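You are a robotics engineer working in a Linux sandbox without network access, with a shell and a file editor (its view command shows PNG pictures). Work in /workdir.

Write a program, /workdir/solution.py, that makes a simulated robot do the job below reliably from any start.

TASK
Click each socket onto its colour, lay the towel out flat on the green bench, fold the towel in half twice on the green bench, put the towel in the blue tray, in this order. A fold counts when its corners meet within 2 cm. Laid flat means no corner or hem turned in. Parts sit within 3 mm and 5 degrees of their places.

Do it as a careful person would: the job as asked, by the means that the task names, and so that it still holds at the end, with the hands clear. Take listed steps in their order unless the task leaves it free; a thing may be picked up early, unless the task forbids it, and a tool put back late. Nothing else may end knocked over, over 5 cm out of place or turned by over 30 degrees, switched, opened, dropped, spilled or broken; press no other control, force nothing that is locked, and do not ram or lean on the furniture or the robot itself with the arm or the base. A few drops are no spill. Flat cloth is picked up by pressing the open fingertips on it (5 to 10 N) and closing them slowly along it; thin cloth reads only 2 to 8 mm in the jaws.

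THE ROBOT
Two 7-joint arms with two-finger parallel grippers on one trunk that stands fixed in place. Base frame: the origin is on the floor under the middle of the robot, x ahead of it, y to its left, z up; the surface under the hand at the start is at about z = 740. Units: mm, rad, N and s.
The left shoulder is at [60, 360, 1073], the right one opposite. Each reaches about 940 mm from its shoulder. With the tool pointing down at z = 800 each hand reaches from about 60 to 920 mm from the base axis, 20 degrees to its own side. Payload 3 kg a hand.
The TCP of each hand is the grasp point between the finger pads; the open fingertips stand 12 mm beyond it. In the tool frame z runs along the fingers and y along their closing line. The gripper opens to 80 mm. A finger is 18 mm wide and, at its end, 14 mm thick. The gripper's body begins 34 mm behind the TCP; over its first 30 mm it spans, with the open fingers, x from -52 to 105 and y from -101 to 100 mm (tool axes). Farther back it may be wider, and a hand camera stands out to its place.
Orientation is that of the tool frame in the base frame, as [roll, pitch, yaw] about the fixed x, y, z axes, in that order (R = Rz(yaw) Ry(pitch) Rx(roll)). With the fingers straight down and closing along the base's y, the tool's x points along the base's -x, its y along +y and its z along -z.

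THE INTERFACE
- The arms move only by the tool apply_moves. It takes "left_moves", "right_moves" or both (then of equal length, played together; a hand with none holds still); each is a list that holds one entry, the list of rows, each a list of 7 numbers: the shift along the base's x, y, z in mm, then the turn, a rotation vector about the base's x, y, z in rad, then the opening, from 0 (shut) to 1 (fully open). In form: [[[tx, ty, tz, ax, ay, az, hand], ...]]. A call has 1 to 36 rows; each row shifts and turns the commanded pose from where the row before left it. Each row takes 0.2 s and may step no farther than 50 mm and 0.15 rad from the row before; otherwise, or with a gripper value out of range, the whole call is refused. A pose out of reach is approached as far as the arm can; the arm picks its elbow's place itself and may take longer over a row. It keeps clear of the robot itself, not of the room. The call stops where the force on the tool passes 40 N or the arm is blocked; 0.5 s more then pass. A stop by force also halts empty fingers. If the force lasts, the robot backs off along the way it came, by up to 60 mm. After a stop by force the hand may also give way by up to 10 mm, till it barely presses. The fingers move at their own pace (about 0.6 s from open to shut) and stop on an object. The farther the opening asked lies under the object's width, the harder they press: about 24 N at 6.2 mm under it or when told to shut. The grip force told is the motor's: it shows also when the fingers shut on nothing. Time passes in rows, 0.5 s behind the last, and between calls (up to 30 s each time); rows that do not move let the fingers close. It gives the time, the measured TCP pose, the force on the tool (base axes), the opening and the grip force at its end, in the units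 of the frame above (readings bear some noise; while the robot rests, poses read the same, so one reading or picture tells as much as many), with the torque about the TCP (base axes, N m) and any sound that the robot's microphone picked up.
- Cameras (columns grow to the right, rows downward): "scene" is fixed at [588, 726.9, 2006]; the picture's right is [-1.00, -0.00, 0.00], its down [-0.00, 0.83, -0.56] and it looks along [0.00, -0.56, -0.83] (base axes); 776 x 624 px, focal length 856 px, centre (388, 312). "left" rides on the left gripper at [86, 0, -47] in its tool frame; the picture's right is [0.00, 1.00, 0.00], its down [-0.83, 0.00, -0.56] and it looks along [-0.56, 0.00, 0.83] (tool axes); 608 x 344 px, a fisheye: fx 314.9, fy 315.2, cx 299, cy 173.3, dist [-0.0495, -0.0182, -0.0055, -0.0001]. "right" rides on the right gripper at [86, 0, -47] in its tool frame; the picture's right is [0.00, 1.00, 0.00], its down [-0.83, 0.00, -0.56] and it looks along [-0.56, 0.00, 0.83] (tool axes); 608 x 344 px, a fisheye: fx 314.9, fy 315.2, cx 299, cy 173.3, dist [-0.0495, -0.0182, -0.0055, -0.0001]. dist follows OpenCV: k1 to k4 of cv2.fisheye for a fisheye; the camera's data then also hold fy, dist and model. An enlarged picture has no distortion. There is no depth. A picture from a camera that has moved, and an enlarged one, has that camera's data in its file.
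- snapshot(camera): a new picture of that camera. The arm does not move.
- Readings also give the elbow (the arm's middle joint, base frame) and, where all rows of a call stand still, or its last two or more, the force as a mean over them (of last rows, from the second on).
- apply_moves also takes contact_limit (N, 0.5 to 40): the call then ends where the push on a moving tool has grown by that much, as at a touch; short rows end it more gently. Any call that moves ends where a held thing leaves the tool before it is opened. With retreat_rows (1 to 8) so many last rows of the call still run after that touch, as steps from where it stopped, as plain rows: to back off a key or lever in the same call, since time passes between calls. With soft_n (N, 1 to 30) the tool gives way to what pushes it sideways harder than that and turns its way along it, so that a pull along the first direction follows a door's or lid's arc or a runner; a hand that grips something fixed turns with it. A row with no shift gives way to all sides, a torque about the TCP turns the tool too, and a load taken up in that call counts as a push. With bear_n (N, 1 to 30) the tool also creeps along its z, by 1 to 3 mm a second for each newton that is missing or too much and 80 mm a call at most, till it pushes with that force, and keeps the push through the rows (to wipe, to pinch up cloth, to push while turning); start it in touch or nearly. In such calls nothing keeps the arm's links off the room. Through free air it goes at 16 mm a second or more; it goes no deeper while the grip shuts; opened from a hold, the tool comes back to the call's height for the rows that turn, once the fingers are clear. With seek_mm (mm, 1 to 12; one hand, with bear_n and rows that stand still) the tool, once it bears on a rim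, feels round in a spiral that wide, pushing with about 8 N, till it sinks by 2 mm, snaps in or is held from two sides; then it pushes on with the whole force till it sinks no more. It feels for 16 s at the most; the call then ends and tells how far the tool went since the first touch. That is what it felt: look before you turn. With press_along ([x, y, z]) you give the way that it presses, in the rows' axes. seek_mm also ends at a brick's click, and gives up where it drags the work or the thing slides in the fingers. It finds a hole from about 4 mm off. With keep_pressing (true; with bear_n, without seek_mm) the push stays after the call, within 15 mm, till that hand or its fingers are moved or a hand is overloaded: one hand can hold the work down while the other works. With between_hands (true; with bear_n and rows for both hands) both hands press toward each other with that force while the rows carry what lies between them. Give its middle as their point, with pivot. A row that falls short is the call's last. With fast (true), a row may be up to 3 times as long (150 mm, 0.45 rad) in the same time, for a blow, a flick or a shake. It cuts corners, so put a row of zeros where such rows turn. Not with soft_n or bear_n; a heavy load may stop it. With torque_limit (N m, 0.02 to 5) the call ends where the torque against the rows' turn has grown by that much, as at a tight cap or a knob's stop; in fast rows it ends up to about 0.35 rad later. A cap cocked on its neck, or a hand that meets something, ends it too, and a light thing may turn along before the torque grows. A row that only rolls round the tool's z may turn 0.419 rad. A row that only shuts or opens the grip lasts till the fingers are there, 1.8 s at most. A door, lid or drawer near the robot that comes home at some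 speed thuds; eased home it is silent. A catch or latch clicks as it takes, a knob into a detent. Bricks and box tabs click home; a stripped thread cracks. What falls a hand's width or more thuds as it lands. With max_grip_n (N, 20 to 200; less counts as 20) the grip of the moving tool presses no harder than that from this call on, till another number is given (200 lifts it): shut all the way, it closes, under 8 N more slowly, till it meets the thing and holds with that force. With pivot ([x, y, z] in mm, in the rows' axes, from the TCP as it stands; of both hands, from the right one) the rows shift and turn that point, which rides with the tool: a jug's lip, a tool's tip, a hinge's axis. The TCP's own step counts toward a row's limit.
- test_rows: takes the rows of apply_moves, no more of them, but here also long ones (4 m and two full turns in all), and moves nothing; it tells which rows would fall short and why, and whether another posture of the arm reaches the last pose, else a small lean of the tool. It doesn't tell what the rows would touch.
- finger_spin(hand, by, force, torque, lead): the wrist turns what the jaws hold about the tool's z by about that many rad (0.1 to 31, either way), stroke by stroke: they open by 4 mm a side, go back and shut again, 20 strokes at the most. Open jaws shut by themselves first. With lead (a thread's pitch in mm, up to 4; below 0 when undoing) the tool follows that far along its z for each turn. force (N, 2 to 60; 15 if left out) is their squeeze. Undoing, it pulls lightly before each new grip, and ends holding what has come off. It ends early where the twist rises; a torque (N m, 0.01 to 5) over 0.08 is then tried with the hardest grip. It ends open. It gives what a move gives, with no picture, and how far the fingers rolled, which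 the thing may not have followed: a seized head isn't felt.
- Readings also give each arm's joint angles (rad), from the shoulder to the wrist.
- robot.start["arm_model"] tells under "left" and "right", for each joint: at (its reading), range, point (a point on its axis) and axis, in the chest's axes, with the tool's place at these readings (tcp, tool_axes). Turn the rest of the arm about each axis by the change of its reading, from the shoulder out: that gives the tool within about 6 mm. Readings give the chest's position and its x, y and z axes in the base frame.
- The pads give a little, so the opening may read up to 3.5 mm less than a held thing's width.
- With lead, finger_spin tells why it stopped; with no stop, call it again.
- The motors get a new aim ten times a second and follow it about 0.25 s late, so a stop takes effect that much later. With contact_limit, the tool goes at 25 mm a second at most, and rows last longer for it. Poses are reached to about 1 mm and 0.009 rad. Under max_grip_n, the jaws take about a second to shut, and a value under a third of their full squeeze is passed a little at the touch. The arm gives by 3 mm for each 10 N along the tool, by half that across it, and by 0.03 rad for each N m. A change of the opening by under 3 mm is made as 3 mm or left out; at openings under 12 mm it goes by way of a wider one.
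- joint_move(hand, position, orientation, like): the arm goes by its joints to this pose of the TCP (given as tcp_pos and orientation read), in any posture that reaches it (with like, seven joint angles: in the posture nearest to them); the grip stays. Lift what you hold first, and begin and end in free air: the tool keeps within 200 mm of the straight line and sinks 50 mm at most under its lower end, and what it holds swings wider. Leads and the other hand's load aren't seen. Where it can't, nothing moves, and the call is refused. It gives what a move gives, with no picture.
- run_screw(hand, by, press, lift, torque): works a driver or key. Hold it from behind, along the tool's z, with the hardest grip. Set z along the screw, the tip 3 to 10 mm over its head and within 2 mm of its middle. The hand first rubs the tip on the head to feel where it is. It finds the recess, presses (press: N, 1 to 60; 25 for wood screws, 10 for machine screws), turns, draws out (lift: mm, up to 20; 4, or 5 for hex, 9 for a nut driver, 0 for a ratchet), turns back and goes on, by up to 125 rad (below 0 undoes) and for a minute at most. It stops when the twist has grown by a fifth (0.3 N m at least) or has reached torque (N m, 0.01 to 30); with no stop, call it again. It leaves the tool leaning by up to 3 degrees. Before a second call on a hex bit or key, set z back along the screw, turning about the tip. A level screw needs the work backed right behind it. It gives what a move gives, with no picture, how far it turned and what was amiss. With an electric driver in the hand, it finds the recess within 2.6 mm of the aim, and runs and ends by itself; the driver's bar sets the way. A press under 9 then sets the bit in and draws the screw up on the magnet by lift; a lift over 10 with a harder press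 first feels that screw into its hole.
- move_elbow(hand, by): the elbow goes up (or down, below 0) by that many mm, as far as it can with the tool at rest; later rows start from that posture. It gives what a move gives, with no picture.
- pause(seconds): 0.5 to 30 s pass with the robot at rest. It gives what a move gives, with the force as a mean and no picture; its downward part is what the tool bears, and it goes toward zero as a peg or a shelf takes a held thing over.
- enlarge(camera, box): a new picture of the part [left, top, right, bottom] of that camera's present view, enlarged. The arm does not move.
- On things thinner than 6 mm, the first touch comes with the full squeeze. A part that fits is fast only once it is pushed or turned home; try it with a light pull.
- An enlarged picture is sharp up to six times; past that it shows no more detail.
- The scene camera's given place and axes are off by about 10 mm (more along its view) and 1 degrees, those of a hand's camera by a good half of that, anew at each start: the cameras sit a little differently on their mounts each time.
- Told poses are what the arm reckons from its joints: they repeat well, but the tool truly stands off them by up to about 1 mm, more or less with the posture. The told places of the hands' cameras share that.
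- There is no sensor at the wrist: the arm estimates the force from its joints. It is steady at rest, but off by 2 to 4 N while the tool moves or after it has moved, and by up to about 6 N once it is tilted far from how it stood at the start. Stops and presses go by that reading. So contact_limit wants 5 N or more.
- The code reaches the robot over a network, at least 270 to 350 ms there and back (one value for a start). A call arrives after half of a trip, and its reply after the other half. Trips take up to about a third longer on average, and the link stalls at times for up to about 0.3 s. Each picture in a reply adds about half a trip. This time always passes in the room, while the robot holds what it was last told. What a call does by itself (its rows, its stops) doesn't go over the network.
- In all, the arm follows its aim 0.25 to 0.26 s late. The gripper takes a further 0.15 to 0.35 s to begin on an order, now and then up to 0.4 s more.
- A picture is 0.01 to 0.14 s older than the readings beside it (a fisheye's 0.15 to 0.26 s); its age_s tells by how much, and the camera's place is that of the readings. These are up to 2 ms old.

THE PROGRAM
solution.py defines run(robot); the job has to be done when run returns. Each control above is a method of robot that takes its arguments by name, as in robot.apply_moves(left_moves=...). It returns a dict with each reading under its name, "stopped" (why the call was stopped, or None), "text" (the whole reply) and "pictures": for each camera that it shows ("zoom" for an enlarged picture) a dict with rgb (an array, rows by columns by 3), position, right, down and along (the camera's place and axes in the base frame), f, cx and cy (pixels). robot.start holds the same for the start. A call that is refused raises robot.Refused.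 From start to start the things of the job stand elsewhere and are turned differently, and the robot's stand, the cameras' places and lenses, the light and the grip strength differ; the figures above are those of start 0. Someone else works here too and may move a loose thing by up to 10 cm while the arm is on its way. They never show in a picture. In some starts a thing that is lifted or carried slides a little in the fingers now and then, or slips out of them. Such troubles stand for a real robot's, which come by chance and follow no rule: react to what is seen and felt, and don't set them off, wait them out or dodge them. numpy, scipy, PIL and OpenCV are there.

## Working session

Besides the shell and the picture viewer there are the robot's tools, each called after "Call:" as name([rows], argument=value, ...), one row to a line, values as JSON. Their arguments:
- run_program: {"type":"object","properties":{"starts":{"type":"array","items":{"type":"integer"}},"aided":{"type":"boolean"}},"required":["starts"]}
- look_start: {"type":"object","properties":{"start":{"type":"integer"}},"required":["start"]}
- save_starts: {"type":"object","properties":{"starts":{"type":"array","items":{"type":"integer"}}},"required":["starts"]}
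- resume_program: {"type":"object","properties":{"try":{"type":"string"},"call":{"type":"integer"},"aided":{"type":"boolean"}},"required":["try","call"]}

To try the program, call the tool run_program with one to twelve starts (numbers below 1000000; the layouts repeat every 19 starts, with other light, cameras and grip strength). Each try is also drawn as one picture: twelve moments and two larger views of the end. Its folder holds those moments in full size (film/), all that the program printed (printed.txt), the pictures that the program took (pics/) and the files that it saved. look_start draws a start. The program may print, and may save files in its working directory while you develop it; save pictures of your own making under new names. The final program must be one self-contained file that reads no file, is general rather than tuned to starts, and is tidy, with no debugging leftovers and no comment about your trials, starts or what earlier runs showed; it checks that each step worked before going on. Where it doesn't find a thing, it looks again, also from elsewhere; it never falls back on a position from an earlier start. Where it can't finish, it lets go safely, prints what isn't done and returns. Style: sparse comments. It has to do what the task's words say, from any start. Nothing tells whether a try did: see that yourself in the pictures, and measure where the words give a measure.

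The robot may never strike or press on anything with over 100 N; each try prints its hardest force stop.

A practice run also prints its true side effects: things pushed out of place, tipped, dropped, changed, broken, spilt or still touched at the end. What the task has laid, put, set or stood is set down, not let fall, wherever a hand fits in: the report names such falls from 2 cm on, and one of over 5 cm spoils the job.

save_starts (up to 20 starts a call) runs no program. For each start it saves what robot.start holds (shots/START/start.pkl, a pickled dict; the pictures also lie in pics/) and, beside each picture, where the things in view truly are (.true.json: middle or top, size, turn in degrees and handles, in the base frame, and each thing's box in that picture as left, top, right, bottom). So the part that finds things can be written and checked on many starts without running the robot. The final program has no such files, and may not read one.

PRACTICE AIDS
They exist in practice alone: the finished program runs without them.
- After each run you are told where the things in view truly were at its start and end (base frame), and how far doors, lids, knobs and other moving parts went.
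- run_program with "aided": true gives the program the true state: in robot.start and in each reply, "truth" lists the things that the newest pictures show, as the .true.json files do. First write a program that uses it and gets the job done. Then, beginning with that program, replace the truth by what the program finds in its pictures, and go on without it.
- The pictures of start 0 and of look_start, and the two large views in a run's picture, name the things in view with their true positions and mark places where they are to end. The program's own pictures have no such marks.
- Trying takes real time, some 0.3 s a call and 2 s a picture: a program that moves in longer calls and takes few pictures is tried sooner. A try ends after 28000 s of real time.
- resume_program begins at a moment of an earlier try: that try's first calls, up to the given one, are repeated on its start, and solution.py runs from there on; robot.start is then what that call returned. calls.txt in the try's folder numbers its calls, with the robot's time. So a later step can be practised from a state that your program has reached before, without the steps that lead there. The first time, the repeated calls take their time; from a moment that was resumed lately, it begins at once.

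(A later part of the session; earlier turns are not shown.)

```bash
cd /workdir; cat src/40_sockets.py; grep -n '^found\|^TROUBLE\|^##\|^close\|STRAY' runs/100_start526/log.txt | cut -c1-220 | head -80
```

```text
# ---------------------------------------------------------------- the sockets

LENGTH, BAND = 32.0, 20.0
LIKELY, CERTAIN = 0.22, 0.45
RADII = np.array([[7.9, 6.5, 4.4], [7.9, 7.4, 5.1], [8.7, 8.7, 6.2], [9.2, 9.1, 6.8],
                  [10.3, 10.3, 7.4], [11.4, 11.5, 8.7], [12.7, 12.8, 9.7], [14.8, 14.4, 11.2]])


class Socket:
    """A socket by the middle of its coloured end (foot) and the way from there to its chrome end."""

    def __init__(self, colour, foot, axis, score=0.0):
        self.colour, self.foot, self.axis, self.score = colour, foot, axis, score
        self.radius = RADII[colour, 0]
        self.middle = foot + axis * LENGTH / 2
        self.stands = axis[2] > 0.7

    def span(self, closing=(0, 1, 0)):
        """Its width between fingers that close along this line."""
        return LENGTH if abs(self.axis @ closing) > 0.7 else 2 * self.radius

    def delay(self):
        """One that rests on another is taken first, and one that has to be stood up last."""
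        return 2 * (not self.stands) - 4 * (self.middle[2] > BOARD + LENGTH + 6)

    def hull(self, margin=0.0):
        frame = frame_along(self.axis)
        rim = [frame[:, :2] @ way(a) * (self.radius + margin) for a in np.arange(12) * np.pi / 6]
        return np.array([self.foot + r + self.axis * h for r in rim for h in (-margin, LENGTH + margin)])


def socket_model(colour, from_top):
    """Edge points, their tangents and points of the colour; x is toward the viewer, z along the socket."""
    band, top, bore = RADII[colour]
    front, whole = np.linspace(-1.3, 1.3, 9), np.arange(16) * np.pi / 8
    arcs = [(band, 0, front), (top, BAND, front), (top, LENGTH, whole), (bore, LENGTH, whole)]
    if not from_top:
        arcs = [(top, LENGTH - 0.5, front), (band, BAND, front), (band, 0, whole), (4.2, 0, whole)]
    arcs.append((band, 9.5, front[2:7]))
    points = [[*r * way(a), h] for r, h, angles in arcs for a in angles]
    tangents = [[*across(way(a)), 0] for _, _, angles in arcs for a in angles]
    for h in np.linspace(2, LENGTH - 2, 8):
        points += [[0.7, side * (band if h < BAND else top), h] for side in (-1, 1)]
        tangents += [[0, 0, 1]] * 2
    paint = [[*band * way(a), h] for a in (-0.9, -0.3, 0.3, 0.9) for h in (3, 7, 11, 15)]
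    chrome = [[*top * way(a), h] for a in (-0.7, 0, 0.7) for h in (25, 29)]
    return np.array(points), np.array(tangents, float), np.array(paint + chrome)


def socket_scores(views, colour, feet, axes, sharpness, by_colour):
    """How well sockets at these poses match the pictures' edges and colours, from 0 to about 1."""
    models = [np.array(part) for part in zip(socket_model(colour, False), socket_model(colour, True))]
    edges = edge_weight = tint = tint_weight = 0
    for view in views:
        if not view.sees(feet[::7] + axes[::7] * LENGTH / 2).any():
            continue
        to_camera = view.p - feet - axes * LENGTH / 2
        height = (to_camera * axes).sum(1)
        toward = unit(to_camera - height[:, None] * axes)
        frames = np.stack([toward, np.cross(axes, toward), axes], 1)
        points, tangents, faces = (m[(height > 0).astype(int)] @ frames for m in models)
        scale = view.scale(feet[0])
        uv = view.project(points + feet[:, None])
        du, dv = np.moveaxis(view.project(points + feet[:, None] + 0.1 * tangents) - uv, -1, 0) / (0.1 * scale)
        length = np.hypot(du, dv) + 1e-6
        field = view.sample(uv, view.edge_field(sharpness * scale))
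        edges += ((field[..., 0] * (dv * dv - du * du) - field[..., 1] * 2 * du * dv) / length).sum(1)
        edge_weight += (view.sample(uv, view.free) * length).sum(1)
        uv = view.project(faces + feet[:, None])
        side_on = (unit(to_camera) * toward).sum(1, keepdims=True)
        weight = view.sample(uv, view.free) * ramp(side_on, 0.1, 0.4)
        rgb = view.sample(uv)
        like, contrast = likeness(rgb, colour) * weight, 0.5
        if COLOURS[colour] == "white":
            shade = rgb.sum(2) / (np.median(rgb[:, :16].sum(2), axis=1, keepdims=True) + 1)
            like, contrast = like * ramp(np.abs(shade - 1), 0.4, 0.2), 0.5 * (axes[:, 2] < 0.5)
        tint += like[:, :16].mean(1) - contrast * like[:, 16:].mean(1)
        tint_weight += weight[:, :16].mean(1)
    if np.isscalar(edges):
        return np.zeros(len(feet))
    return edges / (edge_weight + 10) * (1 - by_colour * ramp((tint + 0.05) / (tint_weight + 0.1), 0.8, 0))


def best_socket(views, colour, middles, axes, sharpness, by_colour=0.7):
    """The best of all pairs of these middles and axes."""
    middles, axes = np.repeat(middles, len(axes), 0), np.tile(axes, (len(middles), 1))
    feet = middles - axes * LENGTH / 2
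    scores = socket_scores(views, colour, feet, axes, sharpness, by_colour)
    k = scores.argmax()
    return Socket(colour, feet[k], axes[k], scores[k])


def refine_socket(views, socket, reach=3.0, by_colour=0.7):
    for span, step, turn in ((reach, 1.0, 0.1), (1.0, 0.25, 0.03)):
        axes = np.array([socket.axis] if abs(socket.axis[2]) > 0.7 else [rot(UP * a * turn) @ socket.axis for a in range(-3, 4)])
        socket = best_socket(views, socket.colour, socket.middle + lattice(span, step), axes, 0.2 + 0.4 * step, by_colour)
    return socket


def socket_near(views, colour, xy, grounds, may_lean=False, mistaken=()):
    """The best socket round a place, on one of these levels: standing, upside down or lying.

    Poses that have proved wrong count for less.
    """
    level = np.array([at(way(a), 0) for a in np.arange(24) * np.pi / 12])
    kinds = [(LENGTH / 2, UP[None], 2.0, CERTAIN + 0.15), (LENGTH / 2, -UP[None], 2.0, CERTAIN), (RADII[colour, 0], level, 3.0, LIKELY + 0.08)]
    if may_lean:
        kinds += [(LENGTH / 2 + 3, unit(level[::2] * slant + UP), 2.5, CERTAIN) for slant in (0.25, 0.45, 0.7)]
    found = []
    for height, axes, step, enough in kinds:
        for ground in grounds:
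            socket = best_socket(views, colour, at(xy, ground + height) + lattice(15, step), axes, 0.5 * step)
            socket = refine_socket(views, socket) if socket.score > 0.08 else socket
            doubts = sum(s.colour == colour and norm(s.middle - socket.middle) < 25 and s.axis @ socket.axis > 0.8 for s in mistaken)
            socket.score -= 0.1 * min(doubts, 2)
            found.append(socket)
        if max(s.score for s in found) > enough:
            break
    return max(found, key=lambda s: s.score)


def socket_hints(views, grid, colour):
    """Maps that peak where a socket of this colour may be."""
    tint = rings = seen = 0
    radius = RADII[colour, 1:, None] / grid.cell
    angles = np.arange(24) * np.pi / 12
    for view in views:
        rgb, free = view.flatten(grid, BOARD + 6)
        like = likeness(rgb, colour) * free
        if COLOURS[colour] == "white":
            like *= rgb.min(2) / 255
        elif COLOURS[colour] != "green":
            large = cv2.morphologyEx(np.uint8(blur(like, 2) > 0.3), cv2.MORPH_OPEN, disc((RADII[colour, 0] + 8) / grid.cell))
            like *= 1 - cv2.dilate(large, disc(25 / grid.cell))
        tint += cv2.morphologyEx(blur(like, 5 / grid.cell), cv2.MORPH_TOPHAT, np.ones((int(50 / grid.cell),) * 2))
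        seen += free
        if COLOURS[colour] == "white":
            rgb, free = view.flatten(grid, BOARD + LENGTH)
            field = blur(edge_ways(rgb), 0.8) * free[..., None]
            for r in radius:
                for a in angles:
                    rings += cv2.warpAffine(field @ way(2 * a), np.c_[np.eye(2), r * way(a)], grid.shape[::-1])
    seen = blur(seen, 3) + 0.5
    return [tint / seen] + ([] if np.isscalar(rings) else [rings / seen])
56:found pink [473.9,328.9,752.0] [0.0,0.0,1.0] 0.72 False
57:found red [582.1,314.7,752.0] [0.0,0.0,1.0] 0.51 False
58:found orange [733.6,360.7,752.0] [0.0,0.0,1.0] 0.70 False
59:found yellow [666.9,349.4,752.0] [0.0,0.0,1.0] 0.72 False
60:found green [583.8,430.6,750.3] [0.96,0.29,0.0] 0.17 False
61:found blue [548.4,406.7,752.0] [0.0,0.0,1.0] 0.51 False
62:found purple [673.6,403.7,752.0] [0.0,0.0,1.0] 0.70 False
63:found white [490.7,438.7,754.8] [-0.19,0.98,0.0] 0.53 False
76:found green [596.7,426.3,750.3] [-0.29,0.96,0.0] 0.46 False
78:## purple [673.6,403.7,774.0] [0.0,-0.0,0.0,-0.29] left True
81:close [0.0,0.25,0.0] [0.0,0.0,1.0] 0.51 0.24
106:## blue [548.4,406.7,774.0] [0.0,-0.0,0.0,-0.29] left True
109:close [0.5,-0.5,0.0] [0.0,0.0,1.0] 0.48 0.22
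132:## yellow [666.9,349.4,774.0] [0.0,-0.0,0.0,-0.29] left True
135:close [-0.5,0.5,0.0] [0.0,0.0,1.0] 0.50 0.26
160:## orange [733.6,360.7,774.0] [0.0,-0.0,0.0,-0.29] left True
163:close [-0.5,0.5,0.0] [0.0,0.0,1.0] 0.57 0.30
188:## red [582.1,314.7,774.0] [0.0,-0.0,0.0,-1.19] left True
191:close [-0.5,-0.5,0.0] [0.0,0.0,1.0] 0.45 0.28
215:## pink [473.9,328.9,774.0] [0.0,-0.0,0.0,-0.29] left True
218:close [0.5,-0.25,0.0] [0.0,0.0,1.0] 0.42 0.20
224:TROUBLE a hand did not get through: stopped in row 4 (left hand): the held thing left the tool; the commanded pose is now the measured one
248:found pink [441.5,325.7,759.9] [0.32,-0.95,0.0] 0.23 False
249:found green [596.4,427.0,750.3] [-0.29,0.96,0.0] 0.41 False
250:found white [490.6,438.6,754.8] [-0.19,0.98,0.0] 0.54 False
252:## white [486.8,458.2,757.0] [-0.59,-0.11,0.0,-1.38] left True
255:close [-0.5,1.0,0.0] [-0.19,0.98,0.0] 0.50 0.34
262:TROUBLE a hand did not get through: stopped in row 16 (left hand): the held thing left the tool; the commanded pose is now the measured one
285:found pink [633.3,-5.7,747.9] [0.99,0.13,0.0] 0.24 False
286:found green [596.5,426.8,750.3] [-0.29,0.96,0.0] 0.41 False
287:found white [510.2,370.5,766.8] [0.81,-0.59,0.0] 0.54 False
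289:## green [590.7,446.0,757.0] [-0.57,-0.17,0.0,-1.28] left True
292:close [0.75,-0.5,0.0] [-0.34,0.94,0.0] 0.35 0.27
313:## green [604.2,384.0,774.0] [0.0,-0.0,0.0,-0.29] left True
316:close [0.25,0.0,0.0] [0.0,0.0,1.0] 0.50 0.24
339:## white [523.1,361.1,768.8] [0.0,-0.0,0.0,-0.63] left False
342:close [0.0,0.0,0.0] [0.79,-0.61,0.0] 0.37 0.30
362:## pink [655.1,-2.9,757.0] [-0.06,0.45,0.0,-3.01] left True
365:close [3.8,-5.5,0.0] [0.94,0.35,0.0] 0.06 0.07
366:TROUBLE the socket is not where it was
392:found pink [441.7,326.0,759.9] [0.32,-0.95,0.0] 0.23 False
393:found white [493.2,395.6,766.8] [0.71,-0.71,0.0] 0.55 False
395:## white [513.0,375.8,771.0] [0.53,0.53,-0.0,-0.79] left True
398:close [0.25,0.0,0.0] [0.73,-0.69,0.0] 0.36 0.23
417:## white [564.4,384.0,774.0] [0.0,-0.0,0.0,-0.29] left True
420:close [0.5,0.25,0.0] [0.0,0.0,1.0] 0.51 0.22
445:## pink [446.7,310.8,768.5] [0.0,-0.0,0.0,-1.25] left False
448:close [3.2,-4.0,0.0] [0.05,-1.0,0.0] 0.07 0.09
449:TROUBLE the socket is not where it was
473:found pink [680.3,68.6,747.9] [0.73,-0.69,0.0] 0.13 False
487:found pink [440.1,310.3,759.9] [0.88,0.47,0.0] 0.31 False
489:## pink [461.3,321.7,768.5] [0.0,-0.0,0.0,0.49] left False
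492:close [1.25,2.0,0.0] [0.87,0.5,0.0] 0.27 0.28
511:## pink [510.3,379.3,771.0] [0.51,0.55,-0.0,-0.76] left True
514:close [1.0,0.25,0.0] [0.77,-0.64,0.0] 0.27 0.12
518:TROUBLE the socket is not in the fingers
544:found pink [489.5,396.9,759.9] [0.77,-0.63,0.0] 0.43 False
546:## pink [501.8,386.8,768.5] [0.0,-0.0,0.0,-0.69] left False
549:close [2.5,-0.5,0.0] [0.79,-0.61,0.0] 0.20 0.20
550:TROUBLE the socket is not where it was
574:found pink [489.9,397.5,759.9] [0.75,-0.66,0.0] 0.33 False
576:## pink [502.0,387.0,768.5] [0.0,-0.0,0.0,-0.72] left False
579:close [-0.75,0.75,0.0] [0.73,-0.68,0.0] 0.21 0.21
580:TROUBLE the socket is not where it was
604:found pink [489.8,397.4,759.9] [0.75,-0.66,0.0] 0.23 False
606:## pink [501.8,386.9,768.5] [0.0,-0.0,0.0,-0.72] left False
609:close [-0.75,1.0,0.0] [0.75,-0.66,0.0] 0.23 0.21
628:## pink [514.7,374.1,771.0] [0.53,0.53,-0.0,-0.79] left True
631:close [1.0,0.0,0.0] [0.75,-0.66,0.0] 0.28 0.13
635:TROUBLE the socket is not in the fingers
661:found pink [494.1,393.6,759.9] [0.75,-0.66,0.0] 0.25 False
663:## pink [506.2,383.1,768.5] [0.0,-0.0,0.0,-0.72] left False
666:close [-1.25,1.0,0.0] [0.73,-0.68,0.0] 0.23 0.21
685:## pink [506.2,381.8,768.5] [0.0,-0.0,0.0,-0.76] left False
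688:close [2.5,-0.75,0.0] [0.73,-0.69,0.0] 0.21 0.20
689:TROUBLE the socket is not where it was
715:found pink [495.1,393.1,759.9] [0.71,-0.71,0.0] 0.20 False
729:found pink [495.5,392.0,759.9] [0.69,-0.73,0.0] 0.32 False
731:## pink [506.4,380.3,768.5] [0.0,-0.0,0.0,-0.82] left False
734:close [1.25,-0.25,0.0] [0.66,-0.75,0.0] 0.20 0.20
```

```bash
cd /workdir; grep -n 'tray\|STRAY\|^##\|TROUBLE\|wall' runs/100_start513/log.txt | cut -c1-200 | tail -50; grep -n 'STRAY' runs/0[89]*/log.txt runs/100*/log.txt | cut -c1-100
```

```text
65:## pink [441.7,172.6,774.0] [0.0,-0.0,0.0,-0.29] left True
91:## red [522.9,248.8,774.0] [0.0,-0.0,0.0,-0.29] left True
117:## orange [348.2,230.6,774.0] [0.0,-0.0,0.0,-0.29] left True
144:## yellow [554.4,167.6,774.0] [0.0,-0.0,0.0,-0.74] left True
171:## green [616.7,246.3,774.0] [0.0,-0.0,0.0,-0.29] left True
196:## blue [309.2,218.8,774.0] [0.0,-0.0,0.0,-0.29] left True
222:## purple [372.7,175.8,774.0] [0.0,-0.0,0.0,-0.29] left True
248:## white [296.8,304.8,757.0] [-0.87,-0.09,0.0,1.67] left True
270:## white [505.2,213.5,774.0] [0.0,-0.0,0.0,-0.29] left True
329:tray [487.0,-469.5] 7.00 0.90
333:wall 2.90
339:tray [557.0,-570.5] 1.00 0.90
347:## spread 1 (([488.8,-114.8] 0.25 1:50) ([461.1,-441.1] 0.35 3:2))
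368:STRAYED
372:tray [536.0,-333.5] -37.00 0.52
375:tray [539.0,-327.5] -36.00 0.63
379:wall 6.90
385:tray [560.0,-573.5] -2.00 0.68
393:## spread -1 (([558.5,-181.9] 0.23 1:28) ([414.6,-435.4] 0.37 2:6))
416:## spread -1 (([389.1,-71.8] 0.73 0:15) ([386.6,-348.3] 0.82 3:0))
439:## spread -1 (([354.9,-48.8] 0.75 1:3) ([342.4,-346.2] 0.89 2:1))
462:## spread -1 (([366.6,-49.6] 0.78 0:3) ([379.0,-344.1] 0.58 3:0))
485:## spread -1 (([749.4,-49.4] 0.81 0:2) ([376.6,-47.7] 0.63 1:3))
511:## spread 1 (([733.0,-6.9] 0.31 0:49) ([700.6,-370.0] 0.46 1:90))
534:## spread 1 (([724.6,3.8] 0.29 0:26) ([725.0,-364.4] 0.14 1:89))
559:## spread -1 (([398.4,-78.0] 0.27 3:6) ([476.7,-437.1] 0.60 2:2))
582:## sweep left [742.0,1.9] 37.96
598:## stretch 2 70 361.54
611:## fold 1
633:## fold 2
665:tray [560.0,-570.5] -2.00 0.92
666:## tow
688:tray [560.0,-570.5] -2.00 0.93
689:## tow
714:tray [560.0,-573.5] -2.00 0.72
718:wall 2.90
724:tray [469.0,-226.5] -29.00 0.70
runs/100_start513/log.txt:368:STRAYED
```

```bash
cd /workdir; sed -n 322,392p runs/100_start513/log.txt | cut -c1-260; sed -n 295,462p src/80_towel_job.py | head -0; sed -n 212,372p src/80_towel_job.py
```

```text
  #221 t=342 12  (l [419.8,-34.7,1107.7] (2 0 -1) 79.60 0) (r [678.4,-322.3,1106.3] (-2 -1 0) 80.00 0)  
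  #222 v066_views_round left
  #223 v067_views_round right
bench 254.00 74.50
  #224 t=347 15  (l [399.6,560.3,1069.3] (0 0 -3) 79.60 0)  
  #225 t=351 15  (r [506.4,-464.5,1083.8] (0 2 -1) 80.00 0)  
  #226 v068_overlook right
tray [487.0,-469.5] 7.00 0.90
  #227 t=355 11  (r [502.7,-597.0,794.7] (-1 0 -1) 26.20 0)  
  #228 t=357 7 {'contact_limit': 9} (r [502.6,-596.3,763.2] (-2 1 0) 26.20 0)  
  #229 t=359 3  (r [502.7,-596.2,763.5] (-2 2 1) 2.90 42)  
wall 2.90
  #230 t=362 10  (r [560.1,-697.8,764.8] (-1 2 -1) 2.90 42)  
  #231 t=363 1  (r [560.2,-697.8,765.0] (-1 0 -1) 25.80 0)  
  #232 t=365 3  (r [559.3,-697.6,870.0] (-2 -1 -2) 25.80 0)  
  #233 t=368 11  (r [547.5,-589.3,1084.3] (-2 0 -2) 79.60 0)  
  #234 v069_overlook right
tray [557.0,-570.5] 1.00 0.90
  #235 t=373 18  (l [678.9,-53.3,1106.9] (1 1 -2) 79.60 0) (r [420.9,-339.2,1106.3] (0 0 -2) 79.60 0)  
  #236 v070_views_round left
  #237 v071_views_round right
  #238 t=378 12  (l [420.1,-33.7,1107.2] (2 1 -1) 79.60 0) (r [677.7,-323.9,1106.2] (-3 0 0) 79.60 0)  
  #239 v072_views_round left
  #240 v073_views_round right
STATE 0.40 open 0.42 z [1, 6, 1, 5] d [116, 227, 292, 203, 177, 315] [265.1,256.0,339.2,174.2] [79.0,37.8,22.7,10.6] [32.2,16.9,22.3,2.6] [0.0,0.0,9.8,4.9]
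## spread 1 (([488.8,-114.8] 0.25 1:50) ([461.1,-441.1] 0.35 3:2))
  #241 t=382 13  (l [520.1,-146.7,814.0] (1 1 -1) 41.60 0) (r [462.9,-398.0,815.3] (0 0 0) 41.60 0)  
  #242 t=383 2  (l [517.2,-147.5,766.0] (-1 2 0) 41.60 0) (r [462.5,-398.2,765.7] (-1 0 0) 41.60 0)  
  #243 t=385 3 {'contact_limit': 9} (l [518.3,-147.7,757.3] (-1 2 4) 41.60 0) (r [462.7,-398.0,755.2] (-1 0 1) 41.60 0)  
  #244 t=394 10 {'bear_n': 7} (l [518.9,-147.9,755.9] (-1 3 8) 3.80 12) (r [463.3,-398.4,753.9] (0 -1 5) 2.70 11)  
  #245 t=395 4 {'max_grip_n': 60} (l [518.9,-147.9,755.9] (0 3 8) 3.80 12) (r [463.5,-398.5,753.9] (-2 1 6) 2.70 11)  
  #246 t=403 3 {'max_grip_n': 200} (l [518.8,-148.1,756.8] (1 2 1) 3.80 12) (r [463.6,-398.4,754.3] (-1 2 2) 2.10 42)  
pinched (3.80 2.10)
  #247 t=406 15  (l [539.3,-69.4,1119.5] (0 0 -2) 3.60 13) (r [539.8,-304.6,1121.9] (-3 0 -1) 1.90 42)  
  #248 t=411 21 {'contact_limit': 5} (l [539.1,12.0,1126.0] (0 -1 -2) 3.80 13) (r [538.9,-386.2,1123.8] (0 3 -1) 1.90 42)  
taut 398.21 (3.80 1.90)
  #249 t=420 36  (l [706.1,12.2,767.0] (1 1 -1) 3.80 13) (r [706.7,-386.4,766.9] (-1 0 0) 1.90 42)  
  #250 t=421 1  (l [705.6,12.1,767.1] (1 2 -1) 29.60 0) (r [706.6,-386.2,767.0] (-1 0 -1) 29.80 0)  
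  #251 t=423 5  (l [730.1,12.2,811.7] (1 2 -2) 29.60 0) (r [731.8,-386.7,812.0] (-1 0 -2) 29.80 0)  
  #252 t=424 3  (l [730.5,62.2,850.4] (0 1 -2) 29.60 0) (r [731.7,-436.2,850.0] (0 1 0) 29.80 0)  
  #253 t=428 11  (l [678.3,-51.5,1106.8] (0 1 0) 80.00 0) (r [421.4,-339.5,1106.0] (-2 0 -1) 80.00 0)  
  #254 v074_views_round left
  #255 v075_views_round right
  #256 t=433 12  (l [420.6,-35.1,1107.4] (1 0 -1) 80.00 0) (r [678.1,-324.3,1107.0] (-1 1 -2) 80.00 0)  
  #257 v076_views_round left
  #258 v077_views_round right
STRAYED
  #259 t=438 15  (l [398.5,560.1,1068.9] (-1 -1 -1) 80.00 0)  
  #260 t=442 15  (r [543.5,-588.7,1083.9] (0 0 -1) 80.00 0)  
  #261 v078_overlook right
tray [536.0,-333.5] -37.00 0.52
  #262 t=445 7  (r [523.3,-351.4,1085.1] (-2 0 -2) 80.00 0)  
  #263 v079_overlook right
tray [539.0,-327.5] -36.00 0.63
  #264 t=450 16  (r [614.8,-223.9,793.2] (0 1 -1) 26.20 0)  
  #265 t=452 6 {'contact_limit': 9} (r [614.1,-225.0,764.0] (-1 0 0) 26.20 1)  
  #266 t=454 3  (r [613.9,-224.5,764.4] (0 2 0) 6.90 34)  
wall 6.90
  #267 t=459 18  (r [560.2,-442.1,764.5] (1 1 0) 6.90 34)  
  #268 t=460 1  (r [560.2,-442.2,764.5] (0 1 -1) 25.80 0)  
  #269 t=462 3  (r [559.4,-442.1,869.8] (0 1 -2) 25.80 0)  
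  #270 t=465 11  (r [547.5,-587.9,1083.8] (-2 -1 -1) 80.00 0)  
  #271 v080_overlook right
tray [560.0,-573.5] -2.00 0.68
  #272 t=472 18  (l [677.9,-49.6,1107.0] (0 1 -1) 80.00 0) (r [420.0,-339.0,1105.8] (0 -2 -1) 80.00 0)  
  #273 v081_views_round left
  #274 v082_views_round right
  #275 t=477 12  (l [420.7,-36.3,1106.8] (2 2 -1) 80.00 0) (r [678.1,-325.2,1107.7] (-2 1 -2) 80.00 0)  
  #276 v083_views_round left
  #277 v084_views_round right
STATE 0.41 open 0.43 z [1, 29, 17, 1] d [243, 307, 349, 312, 70, 362] [291.2,356.6,274.8,287.8] [19.0,12.1,4.1,183.7] [4.4,100.5,130.2,130.1] [24.0,35.3,10.3,0.0]

    def release(self, hands, ahead, stroke=False):
        """Opens the fingers and takes them up, out of the pleat's way; or first strokes a hem that lies back on top."""
        self.arms.grip(hands, [30])
        poses = {hand: self.arms.pose(hand) for hand in hands}
        shifts = [at(40 * ahead, -6)] if stroke else [at(12 * ahead, 12), at(25 * ahead, 45)]
        self.follow(*(ease({hand: (p + shift, axes) for hand, (p, axes) in poses.items()}) for shift in shifts), step=12)
        self.withdraw(hands)

    def let_go(self):
        """Gets the hands empty and clear after a mishap, laying down what they hold."""
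        arms, hands = self.arms, self.holding()
        if len(hands) == 1 and arms.tcp(hands[0])[2] > HOVER:
            try:
                return self.lay_by_one(hands[0])
            except Trouble:
                hands = self.holding()
        if hands:
            inward = max(self.middle[0] - min(arms.tcp(hand)[0] for hand in hands), 0)
            arms.move({hand: [(arms.tcp(hand) + [inward, 0, 30],), (at(arms.tcp(hand) + [inward, 0, 0], HOVER),)] for hand in hands})
            arms.move({hand: (at(arms.tcp(hand), TOUCH + 10),) for hand in hands}, step=5, contact_limit=9)
        arms.grip(HANDS, [40])
        self.withdraw(HANDS)

    # -- laying it flat

    def lay_flat(self, afresh=False):
        sweeps, stretches, shares, curl_allowed = 0, 0, [0.0] * 2 * afresh, 14.0
        while self.arms.clock < GIVE_UP:
            towel = self.survey()
            shares.append(towel.share)
            placed = self.within_bounds(towel.corners) and (np.abs(towel.middle - self.middle) < [65, 45]).all() and not afresh
            open_out = placed and towel.is_oblong(0, TOWEL - 15, TOWEL - 15, 30, 70) and towel.astray.max() < 12
            flaps = np.flatnonzero(towel.gaps > (14 if sweeps else 11))
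            short = np.flatnonzero(towel.lengths < TOWEL - (11 if stretches else 8))
            afresh = False
            if open_out and not len(flaps) and not len(short):
                # The far right corner ends at the bottom, where the other layers hold it down.
                if (np.roll(towel.curls, -towel.facing([-1, 0])) - [0, 0, 7, 0]).max() < curl_allowed:
                    self.wariness = 0.0
                    return towel
                curl_allowed += 3
            try:
                touched_up = False
                if open_out and len(flaps) and sweeps < 2:
                    sweeps += 1
                    touched_up = any([self.sweep(towel, k) for k in flaps])
                elif open_out and len(short) and not len(flaps) and stretches < 2 and towel.lengths.min() > TOWEL - 32:
                    stretches += 1
                    touched_up = any([self.stretch(towel, k) for k in short])
                if not touched_up and towel.outline[:, 0].min() < self.near_edge + 12:
                    self.drag(towel, np.array([80.0, 0]))
                elif not touched_up:
                    tangled = len(shares) > 2 and max(shares[-3:]) < 0.6
                    sweeps, stretches, shares = 0, 0, [] if tangled else shares
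                    self.spread(towel, tangled)
                self.wariness = 0.0
            except Trouble as trouble:
                note("TROUBLE", trouble)
                self.wariness = min(self.wariness + 25, 50)
                self.let_go()
        raise Trouble("the towel would not lie flat")

    def abreast(self, x, z, span, axes):
        return {hand: (np.array([x, self.middle[1] + SIDE[hand] * span / 2, z]), axes[hand]) for hand in HANDS}

    def hem_grasps(self, hand, tip, run):
        """Poses that scoop up the hem beside a tip, each with the way out; a pinch would crease a corner for good."""
        xy, out = tip.beside(run)
        poses = (self.pressing(hand, xy - INSET * out, heading(out) + turn, PINCH + 8) for turn in (np.pi / 2, -np.pi / 2))
        return [(*pose, out) for pose in poses if pose]

    def plan_spread(self, towel, tips, beside):
        """How to take two tips, one to a hand: the stations from the pinch till it hangs, and the way along x that its top faces away from."""
        line = tips["left"].xy - tips["right"].xy
        lay = 1 if (towel.middle - tips["right"].xy) @ across(line) > 0 else -1
        plans = []
        for grasps in product(*(self.hem_grasps(hand, tip, -lay * SIDE[hand] * beside) for hand, tip in tips.items())):
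            middle, half = (grasps[0][0] + grasps[1][0]) / 2, (grasps[0][0] - grasps[1][0]) / 2
            swing, shrink = wrap(np.pi / 2 - heading(half)), max(norm(half) - 12, 105) / norm(half) - 1
            stations, strains = [{} for _ in range(7)], []
            for hand, (p, axes, out) in zip(HANDS, grasps):
                yaw = lean_and_yaw(hand, p, axes)[3]
                turn = swing + np.clip(wrap(heading([lay, 0]) - heading(out) - swing), -1.2, 1.2)
                final, strain = wrist_angle(hand, self.middle + [0, 150 * SIDE[hand]], yaw + turn)
                strains.append(strain + abs(final - yaw - turn))
                for station, t in zip(stations, np.linspace(0, 1, 7)):
                    station[hand] = (at(middle + t * (at(self.middle, 0) - middle), TOUCH + (HANG - TOUCH) * np.sqrt(t))
                                     + SIDE[hand] * (1 + t * shrink) * rot(t * swing * UP) @ half, tool(yaw + t * turn))
                stations[0][hand] = (p, axes)
            if max(strains) < 2.4 and self.possible(stations[0], *map(ease, stations[1:]), opening=PINCH):
                plans.append((max(strains), stations))
        return plans and (min(plans, key=lambda plan: plan[0])[1], lay)

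    def spread(self, towel, tangled):
        """Takes the towel by what seem to be neighbouring corners, or else by one tip, and lays it down afresh."""
        tips = towel.tips()
        in_vain = [xy for share, xy in self.tried[-10:] if abs(share - towel.share) < 0.04]
        worth = {tip: np.sqrt(tip.crisp) + 0.15 * self.chance.random() - 0.35 * sum(norm(tip.xy - xy) < 50 for xy in in_vain)
                 for tip in tips}

        def merit(pair):
            line = pair[0].xy - pair[1].xy
            length = norm(line)
            return worth[pair[0]] + worth[pair[1]] + (length / 350 if length < TOWEL + 18 else 0) + 0.15 * line[1] / length

        pairs = [pair for pair in permutations(tips, 2) if norm(pair[0].xy - pair[1].xy) > 170 and (pair[0].xy - pair[1].xy)[1] > -90]
        pairs = sorted(pairs, key=merit, reverse=True)[:0 if tangled else 6]
        nearly_flat = towel.share > 0.85 and towel.is_oblong(0, TOWEL, TOWEL, 60, 60)
        if nearly_flat and (towel.share > 0.96 or len(in_vain) < 4):
            near = towel.facing([-1, 0])
            pairs.insert(0, (towel.corner_tip(near), towel.corner_tip(near + 1)))
        for pair in pairs:
            plan = self.plan_spread(towel, dict(zip(HANDS, pair)), 70 if nearly_flat else 42)
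            if plan:
                note("## spread", plan[1], [(t.xy, t.crisp, label(self, t)) for t in pair])
                self.tried += [(towel.share, tip.xy) for tip in pair]
                return self.lay_by_two(*plan)
        for tip in sorted(tips, key=worth.get, reverse=True):
            for hand, run in product(sorted(HANDS, key=lambda h: -SIDE[h] * tip.xy[1]), (42, -42)):
                for p, axes, _ in self.hem_grasps(hand, tip, run):
                    note("## by one", hand, tip.xy, tip.crisp, label(self, tip))
                    self.tried.append((towel.share, tip.xy))
                    self.hover({hand: (p, axes)}, PINCH)
                    self.touch({hand: (p, axes)}, PINCH)
                    self.pinch({hand: (p, axes)}, PINCH)
                    return self.lay_by_one(hand)
        self.drag(towel, self.middle - towel.middle)

    def lay_by_two(self, stations, lay):
        """Lifts the towel by two places, pulls it taut and draws it onto the bench.

        If it seems to hang by one hem, it is drawn in over the bench's edge, which keeps the other from turning under.
        """
        arms = self.arms
        self.hover(stations[0], PINCH)
        self.touch(stations[0], PINCH)
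        self.pinch(stations[0], PINCH, tries=2)
        self.carry({hand: (p + 30 * UP, axes) for hand, (p, axes) in stations[0].items()}, *stations[1:], step=40)
        axes = {hand: pose[1] for hand, pose in stations[-1].items()}
        taut = self.follow(self.abreast(self.middle[0], HANG, 400, axes), step=4, contact_limit=5)
        span = norm(arms.tcp("left") - arms.tcp("right")) - (12 if taut else 0)
        note("taut", span, [arms.width(hand) for hand in HANDS])
        ahead = np.array([1.0 if span < 335 else lay, 0])
        if span < 335:
            start, end = self.near_edge - 32, self.middle[0] + 160 + 10 * lay
            path = [(start, HANG), *np.linspace((start, HANG - 100), (end, TOUCH + 13), 7)]
        else:
            path = [p[::2] for p in lay_path(self.middle + 165 * ahead, ahead)]
        self.carry(*(self.abreast(x, z, span, axes) for x, z in path))
        self.release(HANDS, ahead, stroke=ahead[0] != lay)

    def lay_by_one(self, hand):
        arms = self.arms
        arms.park(other_hand(hand))
        for ahead in map(way, SIDE[hand] * np.radians([127, 145, 165, 20])):
            down = [{hand: (p, tool())} for p in lay_path(self.middle + 235 * ahead, ahead, HANG + 70)]
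            if self.possible(*map(ease, down)):
                break
        here, axes = arms.pose(hand)
        self.carry({hand: (at(here, max(here[2], BENCH + 300)), tool(lean_and_yaw(hand, here, axes)[3]))}, *down, step=35)
```

```bash
cd /workdir; sed -n 487,520p runs/100_start526/log.txt | cut -c1-240; sed -n 604,636p runs/100_start526/log.txt | cut -c1-240; cat dev/show.py; cat dev/ld.py
```

```text
found pink [440.1,310.3,759.9] [0.88,0.47,0.0] 0.31 False
  #322 test every row is in reach
## pink [461.3,321.7,768.5] [0.0,-0.0,0.0,0.49] left False
  #323 t=525 12  (l [460.0,322.2,814.6] (2 1 -1) 46.10 0)  
  #324 v096_confirm left
close [1.25,2.0,0.0] [0.87,0.5,0.0] 0.27 0.28
  #325 t=528 1  (l [463.3,323.7,796.2] (2 0 -1) 30.10 0)  
  #326 t=530 6 {'contact_limit': 9} (l [462.2,323.7,768.5] (1 0 -2) 25.90 0)  
  #327 t=532 3  (l [462.3,323.8,768.7] (1 0 -2) 12.40 43)  
  #328 t=533 4  (l [461.6,324.0,847.7] (2 0 -1) 11.70 43)  
  #329 test every row is in reach
  #330 t=537 11  (l [511.7,377.7,862.5] (1 1 -2) 11.70 43)  
  #331 t=538 5  (l [510.4,378.3,780.8] (1 2 -1) 11.70 43)  
  #332 t=541 14 {'contact_limit': 5} (l [510.7,378.5,769.4] (1 1 0) 11.70 43) stopped in row 9 (left hand): the force on the tool changed by as much as was asked; the commanded pose now lies on the row's line, as far along as th 
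set down [0.12,0.37,0.7]
  #333 t=542 1  (l [510.7,378.4,769.4] (1 1 -1) 27.70 0)  
  #334 t=544 4  (l [510.0,377.7,819.5] (1 1 -2) 27.70 0)  
  #335 t=546 1  (l [510.0,377.6,819.4] (1 1 -2) 79.90 0)  
  #336 t=548 8  (l [473.1,383.5,886.6] (1 1 1) 79.90 0)  
  #337 v097_views_of left
  #338 t=552 11  (l [493.1,414.2,886.3] (1 0 -1) 79.90 0)  
  #339 v098_views_of left
stands [489.9,398.5,759.9] [0.73,-0.69,0.0] 0.34
  #340 test every row is in reach
## pink [510.3,379.3,771.0] [0.51,0.55,-0.0,-0.76] left True
  #341 t=556 11  (l [532.2,357.7,803.9] (2 0 -3) 46.10 0)  
  #342 v099_confirm left
close [1.0,0.25,0.0] [0.77,-0.64,0.0] 0.27 0.12
  #343 t=558 1  (l [526.2,368.2,791.0] (1 -1 -2) 30.10 0)  
  #344 t=561 7 {'contact_limit': 9} (l [511.1,378.7,771.6] (2 -1 -1) 25.90 0)  
  #345 t=562 3  (l [511.4,378.7,771.6] (3 -2 0) 11.50 43)  
TROUBLE the socket is not in the fingers
  #346 t=564 3 {'contact_limit': 6} (l [510.9,378.8,799.4] (2 0 -2) 11.50 43)  
  #347 t=567 16 {'contact_limit': 6} (l [511.5,378.5,771.4] (2 -1 -1) 11.50 43) stopped in row 11 (left hand): the force on the tool changed by as much as was asked; the commanded pose now lies on the row's line, as far along as t 
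found pink [489.8,397.4,759.9] [0.75,-0.66,0.0] 0.23 False
  #393 test every row is in reach
## pink [501.8,386.9,768.5] [0.0,-0.0,0.0,-0.72] left False
  #394 t=637 9  (l [501.4,387.0,813.5] (0 0 -1) 45.50 0)  
  #395 v120_confirm left
close [-0.75,1.0,0.0] [0.75,-0.66,0.0] 0.23 0.21
  #396 t=639 1  (l [502.0,387.5,796.1] (1 1 -1) 29.50 0)  
  #397 t=641 6 {'contact_limit': 9} (l [500.8,388.3,768.6] (2 2 0) 25.60 0)  
  #398 t=643 3  (l [500.8,388.3,768.8] (2 2 0) 15.70 43)  
  #399 t=645 4  (l [500.1,388.3,847.4] (2 0 -1) 15.70 43)  
  #400 test every row is in reach
  #401 t=646 2  (l [505.6,384.1,863.8] (2 1 -2) 15.70 43)  
  #402 t=648 5  (l [505.2,383.4,780.6] (1 0 -1) 15.70 43)  
  #403 t=651 13 {'contact_limit': 5} (l [505.3,383.2,768.6] (0 2 -1) 15.70 43) stopped in row 8 (left hand): the force on the tool changed by as much as was asked; the commanded pose now lies on the row's line, as far along as th 
set down [0.44,-0.47,-0.2]
  #404 t=652 1  (l [505.2,383.2,768.6] (0 2 -1) 27.50 0)  
  #405 t=654 4  (l [504.0,383.3,818.2] (1 1 -1) 27.50 0)  
  #406 t=655 1  (l [504.0,383.2,818.5] (1 1 0) 79.90 0)  
  #407 t=658 8  (l [472.8,382.8,887.2] (1 1 -1) 79.90 0)  
  #408 v121_views_of left
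  #409 t=661 11  (l [493.1,413.8,886.1] (2 0 -1) 79.90 0)  
  #410 v122_views_of left
stands [494.9,393.9,759.9] [0.71,-0.71,0.0] 0.33
  #411 test every row is in reach
## pink [514.7,374.1,771.0] [0.53,0.53,-0.0,-0.79] left True
  #412 t=666 11  (l [536.3,352.2,803.9] (2 -1 -2) 46.10 0)  
  #413 v123_confirm left
close [1.0,0.0,0.0] [0.75,-0.66,0.0] 0.28 0.13
  #414 t=668 1  (l [530.3,361.3,792.1] (3 0 -1) 30.10 0)  
  #415 t=670 7 {'contact_limit': 9} (l [515.9,374.0,770.4] (2 -1 -1) 25.90 0)  
  #416 t=672 3  (l [515.8,374.0,770.5] (2 -1 -1) 11.90 43)  
TROUBLE the socket is not in the fingers
  #417 t=674 3 {'contact_limit': 6} (l [515.5,374.4,799.8] (2 0 -2) 11.90 43)  
exec(open('/workdir/dev/ld.py').read())
vs=[v for p in sys.argv[1].split(',') for v in load(p)]
ims=[]
for v in vs:
    im=np.uint8(v.img).copy()
    if tw(v) and len(sys.argv)>4: dots(im,v.project(np.array(tw(v)['own_corners'])),(0,255,255),3)
    ims.append(im)
montage(ims,int(sys.argv[3]),int(sys.argv[2]))
import pickle,glob,os,sys,time
for f in sorted(glob.glob('/workdir/src/[0-9]*.py')): exec(compile(open(f).read(),f,'exec'))
def note(*a): print(*a)
np.set_printoptions(precision=2,suppress=True,linewidth=170)
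def load(pat,mounts=None):
    out=[]
    for f in sorted(glob.glob('/workdir/runs/'+pat+'.pkl')):
        d=pickle.load(open(f,'rb'))
        if isinstance(d,dict):
            pic=d['pic']; pic['rgb']=cv2.imdecode(pic['rgb'],1); v=View(pic,d['camera'],mounts[d['camera']] if mounts else d['mount']); v.truth=d['truth']; v.now=d['now']
            v.free=np.unpackbits(d['free'])[:v.free.size].reshape(v.free.shape).astype(np.float32)
        else:
            pic,tr=d[:2]; cam='right' if ('R' in os.path.basename(f)) else 'left'
            v=View(pic,cam,mounts[cam] if mounts else np.zeros(6)); v.truth=tr
        v.name=f; out.append(v)
    return out
def montage(ims,cols,size,out='/workdir/dev/v.png'):
    ims=[cv2.resize(np.uint8(np.clip(i,0,255)),None,fx=size/max(i.shape[:2]),fy=size/max(i.shape[:2]),interpolation=cv2.INTER_AREA) for i in ims]
    H=max(i.shape[0] for i in ims); W=max(i.shape[1] for i in ims)
    M=np.zeros((-(-len(ims)//cols)*H,cols*W,3),np.uint8)
    for k,im in enumerate(ims): M[k//cols*H:k//cols*H+im.shape[0],k%cols*W:k%cols*W+im.shape[1]]=im if im.ndim==3 else im[...,None]
    cv2.imwrite(out,M[:,:,::-1])
def dots(im,uv,col=(0,255,255),r=1):
    for p in np.clip(np.reshape(uv,(-1,2)),-999,9999): cv2.circle(im,(int(p[0]*16),int(p[1]*16)),int(r*16),col,-1,cv2.LINE_AA,4)
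    return im
def surveys(run):
    vs=[v for v in load(run+'/v*_listcomp')+load(run+'/v*_views_round')]
    vs.sort(key=lambda v:v.name); out=[]; i=0
    num=lambda v:int(os.path.basename(v.name)[1:4])
    while i+3<len(vs):
        if [v.camera for v in vs[i:i+4]]==['left','right']*2 and num(vs[i+3])-num(vs[i])==3 and min(v.now[v.camera+'_tcp_pos'][2] for v in vs[i:i+4])>1000: out.append(vs[i:i+4]); i+=4
        else: i+=1
    return out
def tw(v):
    t=[t for t in (v.truth or []) if t['name']=='towel']; return t[0] if t else None
def mid_of(vs):
    return np.mean([(v.p+v.axes[:,2]*(BENCH-v.p[2])/v.axes[2,2])[:2] for v in vs],0)
def towel_of(vs):
    T=Towel(vs,mid_of(vs)); T.views=vs; return T
def draw(T,k=0,r=260,marks=True,centre=None,text=None):
    im=np.uint8(T.maps[k][0]).copy(); g=T.grid
    if marks:
        dots(im,g.pixel(T.outline[::6]),(255,255,255),0.7)
        for t in T.tips(): dots(im,g.pixel(t.xy),(255,255,0),2.5)
        if tw(T.views[-1]):
            for n,c in enumerate(tw(T.views[-1])['own_corners']):
                u=g.pixel(np.array(c)); cv2.circle(im,(int(u[0]),int(u[1])),7,(0,255,255),1)
    u=np.clip(g.pixel((T.outline.min(0)+T.outline.max(0))/2 if centre is None else centre).astype(int),r,800-r)
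    im=im[u[1]-r:u[1]+r,u[0]-r:u[0]+r][::-1,::-1].copy()
    if text: cv2.putText(im,text,(4,22),0,0.75,(255,255,255),2,cv2.LINE_AA)
    return im
```

```bash
cd /workdir; grep -h '^close' runs/100_*/log.txt | awk '{print $(NF-1), $NF, $2, $3}' | sort -n | head -32; sed -n 540,549p runs/100_start526/log.txt | cut -c1-240; grep -c . runs/100_start526/log.txt; for s in 514 522 525; do echo == $s; grep '^found\|^TROUBLE\|^##\|^close' runs/100_start$s/log.txt | cut -c1-150 | grep -B2 -A1 TROUBLE | head -60; done
```

```text
0.01 0.01 [0.8,5.0,0.0] [0.0,0.0,1.0]
0.06 0.07 [3.8,-5.5,0.0] [0.94,0.35,0.0]
0.07 0.09 [3.2,-4.0,0.0] [0.05,-1.0,0.0]
0.13 0.11 [1.25,-0.75,0.0] [0.0,0.0,1.0]
0.20 0.20 [1.25,-0.25,0.0] [0.66,-0.75,0.0]
0.20 0.20 [2.5,-0.5,0.0] [0.79,-0.61,0.0]
0.20 0.21 [1.0,-2.0,0.0] [0.69,-0.73,0.0]
0.21 0.20 [2.0,-1.0,0.0] [0.73,-0.69,0.0]
0.21 0.20 [2.5,-0.75,0.0] [0.73,-0.69,0.0]
0.21 0.21 [-0.75,0.75,0.0] [0.73,-0.68,0.0]
0.23 0.21 [-0.75,1.0,0.0] [0.75,-0.66,0.0]
0.23 0.21 [-1.25,1.0,0.0] [0.73,-0.68,0.0]
0.27 0.12 [1.0,0.25,0.0] [0.77,-0.64,0.0]
0.27 0.28 [1.25,2.0,0.0] [0.87,0.5,0.0]
0.28 0.13 [1.0,0.0,0.0] [0.75,-0.66,0.0]
0.34 0.29 [0.25,-0.25,0.0] [0.55,-0.83,0.0]
0.35 0.27 [0.75,-0.5,0.0] [-0.34,0.94,0.0]
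0.36 0.16 [-0.25,-0.5,0.0] [0.69,-0.73,0.0]
0.36 0.23 [0.25,0.0,0.0] [0.73,-0.69,0.0]
0.36 0.25 [-1.25,0.75,0.0] [0.95,-0.32,0.0]
0.37 0.30 [0.0,0.0,0.0] [0.79,-0.61,0.0]
0.37 0.34 [1.0,1.5,0.0] [-0.13,0.99,0.0]
0.39 0.18 [0.25,-0.25,0.0] [0.0,0.0,1.0]
0.40 0.26 [-1.75,0.5,0.0] [0.99,-0.16,0.0]
0.41 0.18 [1.25,-0.75,0.0] [0.0,0.0,1.0]
0.42 0.20 [0.5,-0.25,0.0] [0.0,0.0,1.0]
0.42 0.25 [-0.5,-1.5,0.0] [-0.29,0.96,0.0]
0.43 0.31 [1.0,0.0,0.0] [-0.92,0.38,0.0]
0.44 0.23 [-0.75,0.0,0.0] [0.0,0.0,1.0]
0.45 0.16 [-0.25,-0.25,0.0] [0.0,0.0,1.0]
0.45 0.21 [-0.25,0.25,0.0] [0.0,0.0,1.0]
0.45 0.28 [-0.5,-0.5,0.0] [0.0,0.0,1.0]
judge green 0.00 0.67
judge blue 0.00 0.69
judge purple 0.50 0.65
judge white 0.50 0.51
found pink [489.5,396.9,759.9] [0.77,-0.63,0.0] 0.43 False
  #361 test every row is in reach
## pink [501.8,386.8,768.5] [0.0,-0.0,0.0,-0.69] left False
  #362 t=591 9  (l [501.8,386.8,813.4] (0 0 -1) 45.50 0)  
  #363 v106_confirm left
close [2.5,-0.5,0.0] [0.79,-0.61,0.0] 0.20 0.20
1099
== 514
## pink [380.2,152.6,774.0] [0.0,-0.0,0.0,-0.29] left True
close [0.5,-0.25,0.0] [0.0,0.0,1.0] 0.49 0.19
TROUBLE the socket is not on its stud
found red [473.3,162.6,752.0] [0.0,0.0,1.0] 0.34 False
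--
## orange [495.1,190.5,769.0] [-0.0,-0.6,0.0,-0.0] left True
close [2.0,0.5,0.0] [-1.0,0.0,0.0] 0.54 0.37
TROUBLE the socket is not in the fingers
found orange [514.6,191.1,760.7] [-1.0,0.0,0.0] 0.55 False
== 522
## orange [399.2,320.2,762.0] [0.0,-0.0,0.0,1.51] left True
close [-0.25,0.25,0.0] [0.0,0.0,1.0] 0.45 0.30
TROUBLE the fingers met something
found pink [600.1,255.2,752.0] [0.0,0.0,1.0] 0.75 False
--
## orange [399.3,320.2,762.0] [0.0,-0.0,0.0,1.51] left True
close [-0.5,0.0,0.0] [0.0,0.0,1.0] 0.46 0.29
TROUBLE the fingers met something
found orange [399.3,320.2,740.0] [0.0,0.0,1.0] 0.45 False
--
## orange [399.3,320.2,762.0] [0.0,-0.0,0.0,1.51] left True
close [-0.5,0.0,0.0] [0.0,0.0,1.0] 0.45 0.30
TROUBLE the fingers met something
found orange [399.3,320.3,740.0] [0.0,0.0,1.0] 0.45 False
## orange [399.3,320.3,762.0] [0.0,-0.0,0.0,1.51] left True
close [-0.5,0.0,0.0] [0.0,0.0,1.0] 0.48 0.32
TROUBLE the fingers met something
found orange [399.3,320.3,740.0] [0.0,0.0,1.0] 0.47 False
== 525
## red [659.8,419.2,762.0] [0.0,-0.0,0.0,-1.64] left True
close [0.0,-0.5,0.0] [0.0,0.0,1.0] 0.49 0.28
TROUBLE a hand did not get through: stopped in row 4 (left hand): the held thing left the tool; the commanded pose is now the measured one
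found pink [627.8,-13.1,747.9] [-0.99,-0.1,0.0] 0.18 False
--
## white [472.8,453.3,757.0] [-0.6,-0.06,0.0,-1.47] left True
close [0.25,1.5,0.0] [-0.1,1.0,0.0] 0.52 0.35
TROUBLE a hand did not get through: stopped in row 17 (left hand): the held thing left the tool; the commanded pose is now the measured one
found red [679.1,444.6,747.9] [0.99,-0.13,0.0] 0.54 False
--
## white [502.4,370.3,774.0] [0.0,-0.0,0.0,-0.29] left True
close [0.25,0.25,0.0] [0.0,0.0,1.0] 0.53 0.25
TROUBLE a hand did not get through: stopped in row 4 (left hand): the held thing left the tool; the commanded pose is now the measured one
found red [679.1,444.5,747.9] [0.99,-0.13,0.0] 0.56 False
--
## red [500.5,377.9,774.0] [0.0,-0.0,0.0,-0.29] left True
close [0.5,0.0,0.0] [0.0,0.0,1.0] 0.54 0.33
TROUBLE a hand did not get through: stopped in row 4 (left hand): the held thing left the tool; the commanded pose is now the measured one
found red [409.2,161.8,747.9] [0.95,-0.32,0.0] 0.33 False
## red [428.1,155.4,757.0] [0.19,0.57,-0.0,-3.47] left True
close [-1.25,0.75,0.0] [0.95,-0.32,0.0] 0.36 0.25
TROUBLE a hand did not get through: stopped in row 27 (left hand): the held thing left the tool; the commanded pose is now the measured one
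found red [510.6,327.9,759.9] [0.55,-0.83,0.0] 0.53 False
```

```bash
cd /workdir; python3 dev/show.py '100_start513/v070*,100_start513/v071*,100_start513/v073*,100_start513/v074*,100_start513/v075*,100_start513/v077*' 480 3
```

```text
(no output)
```

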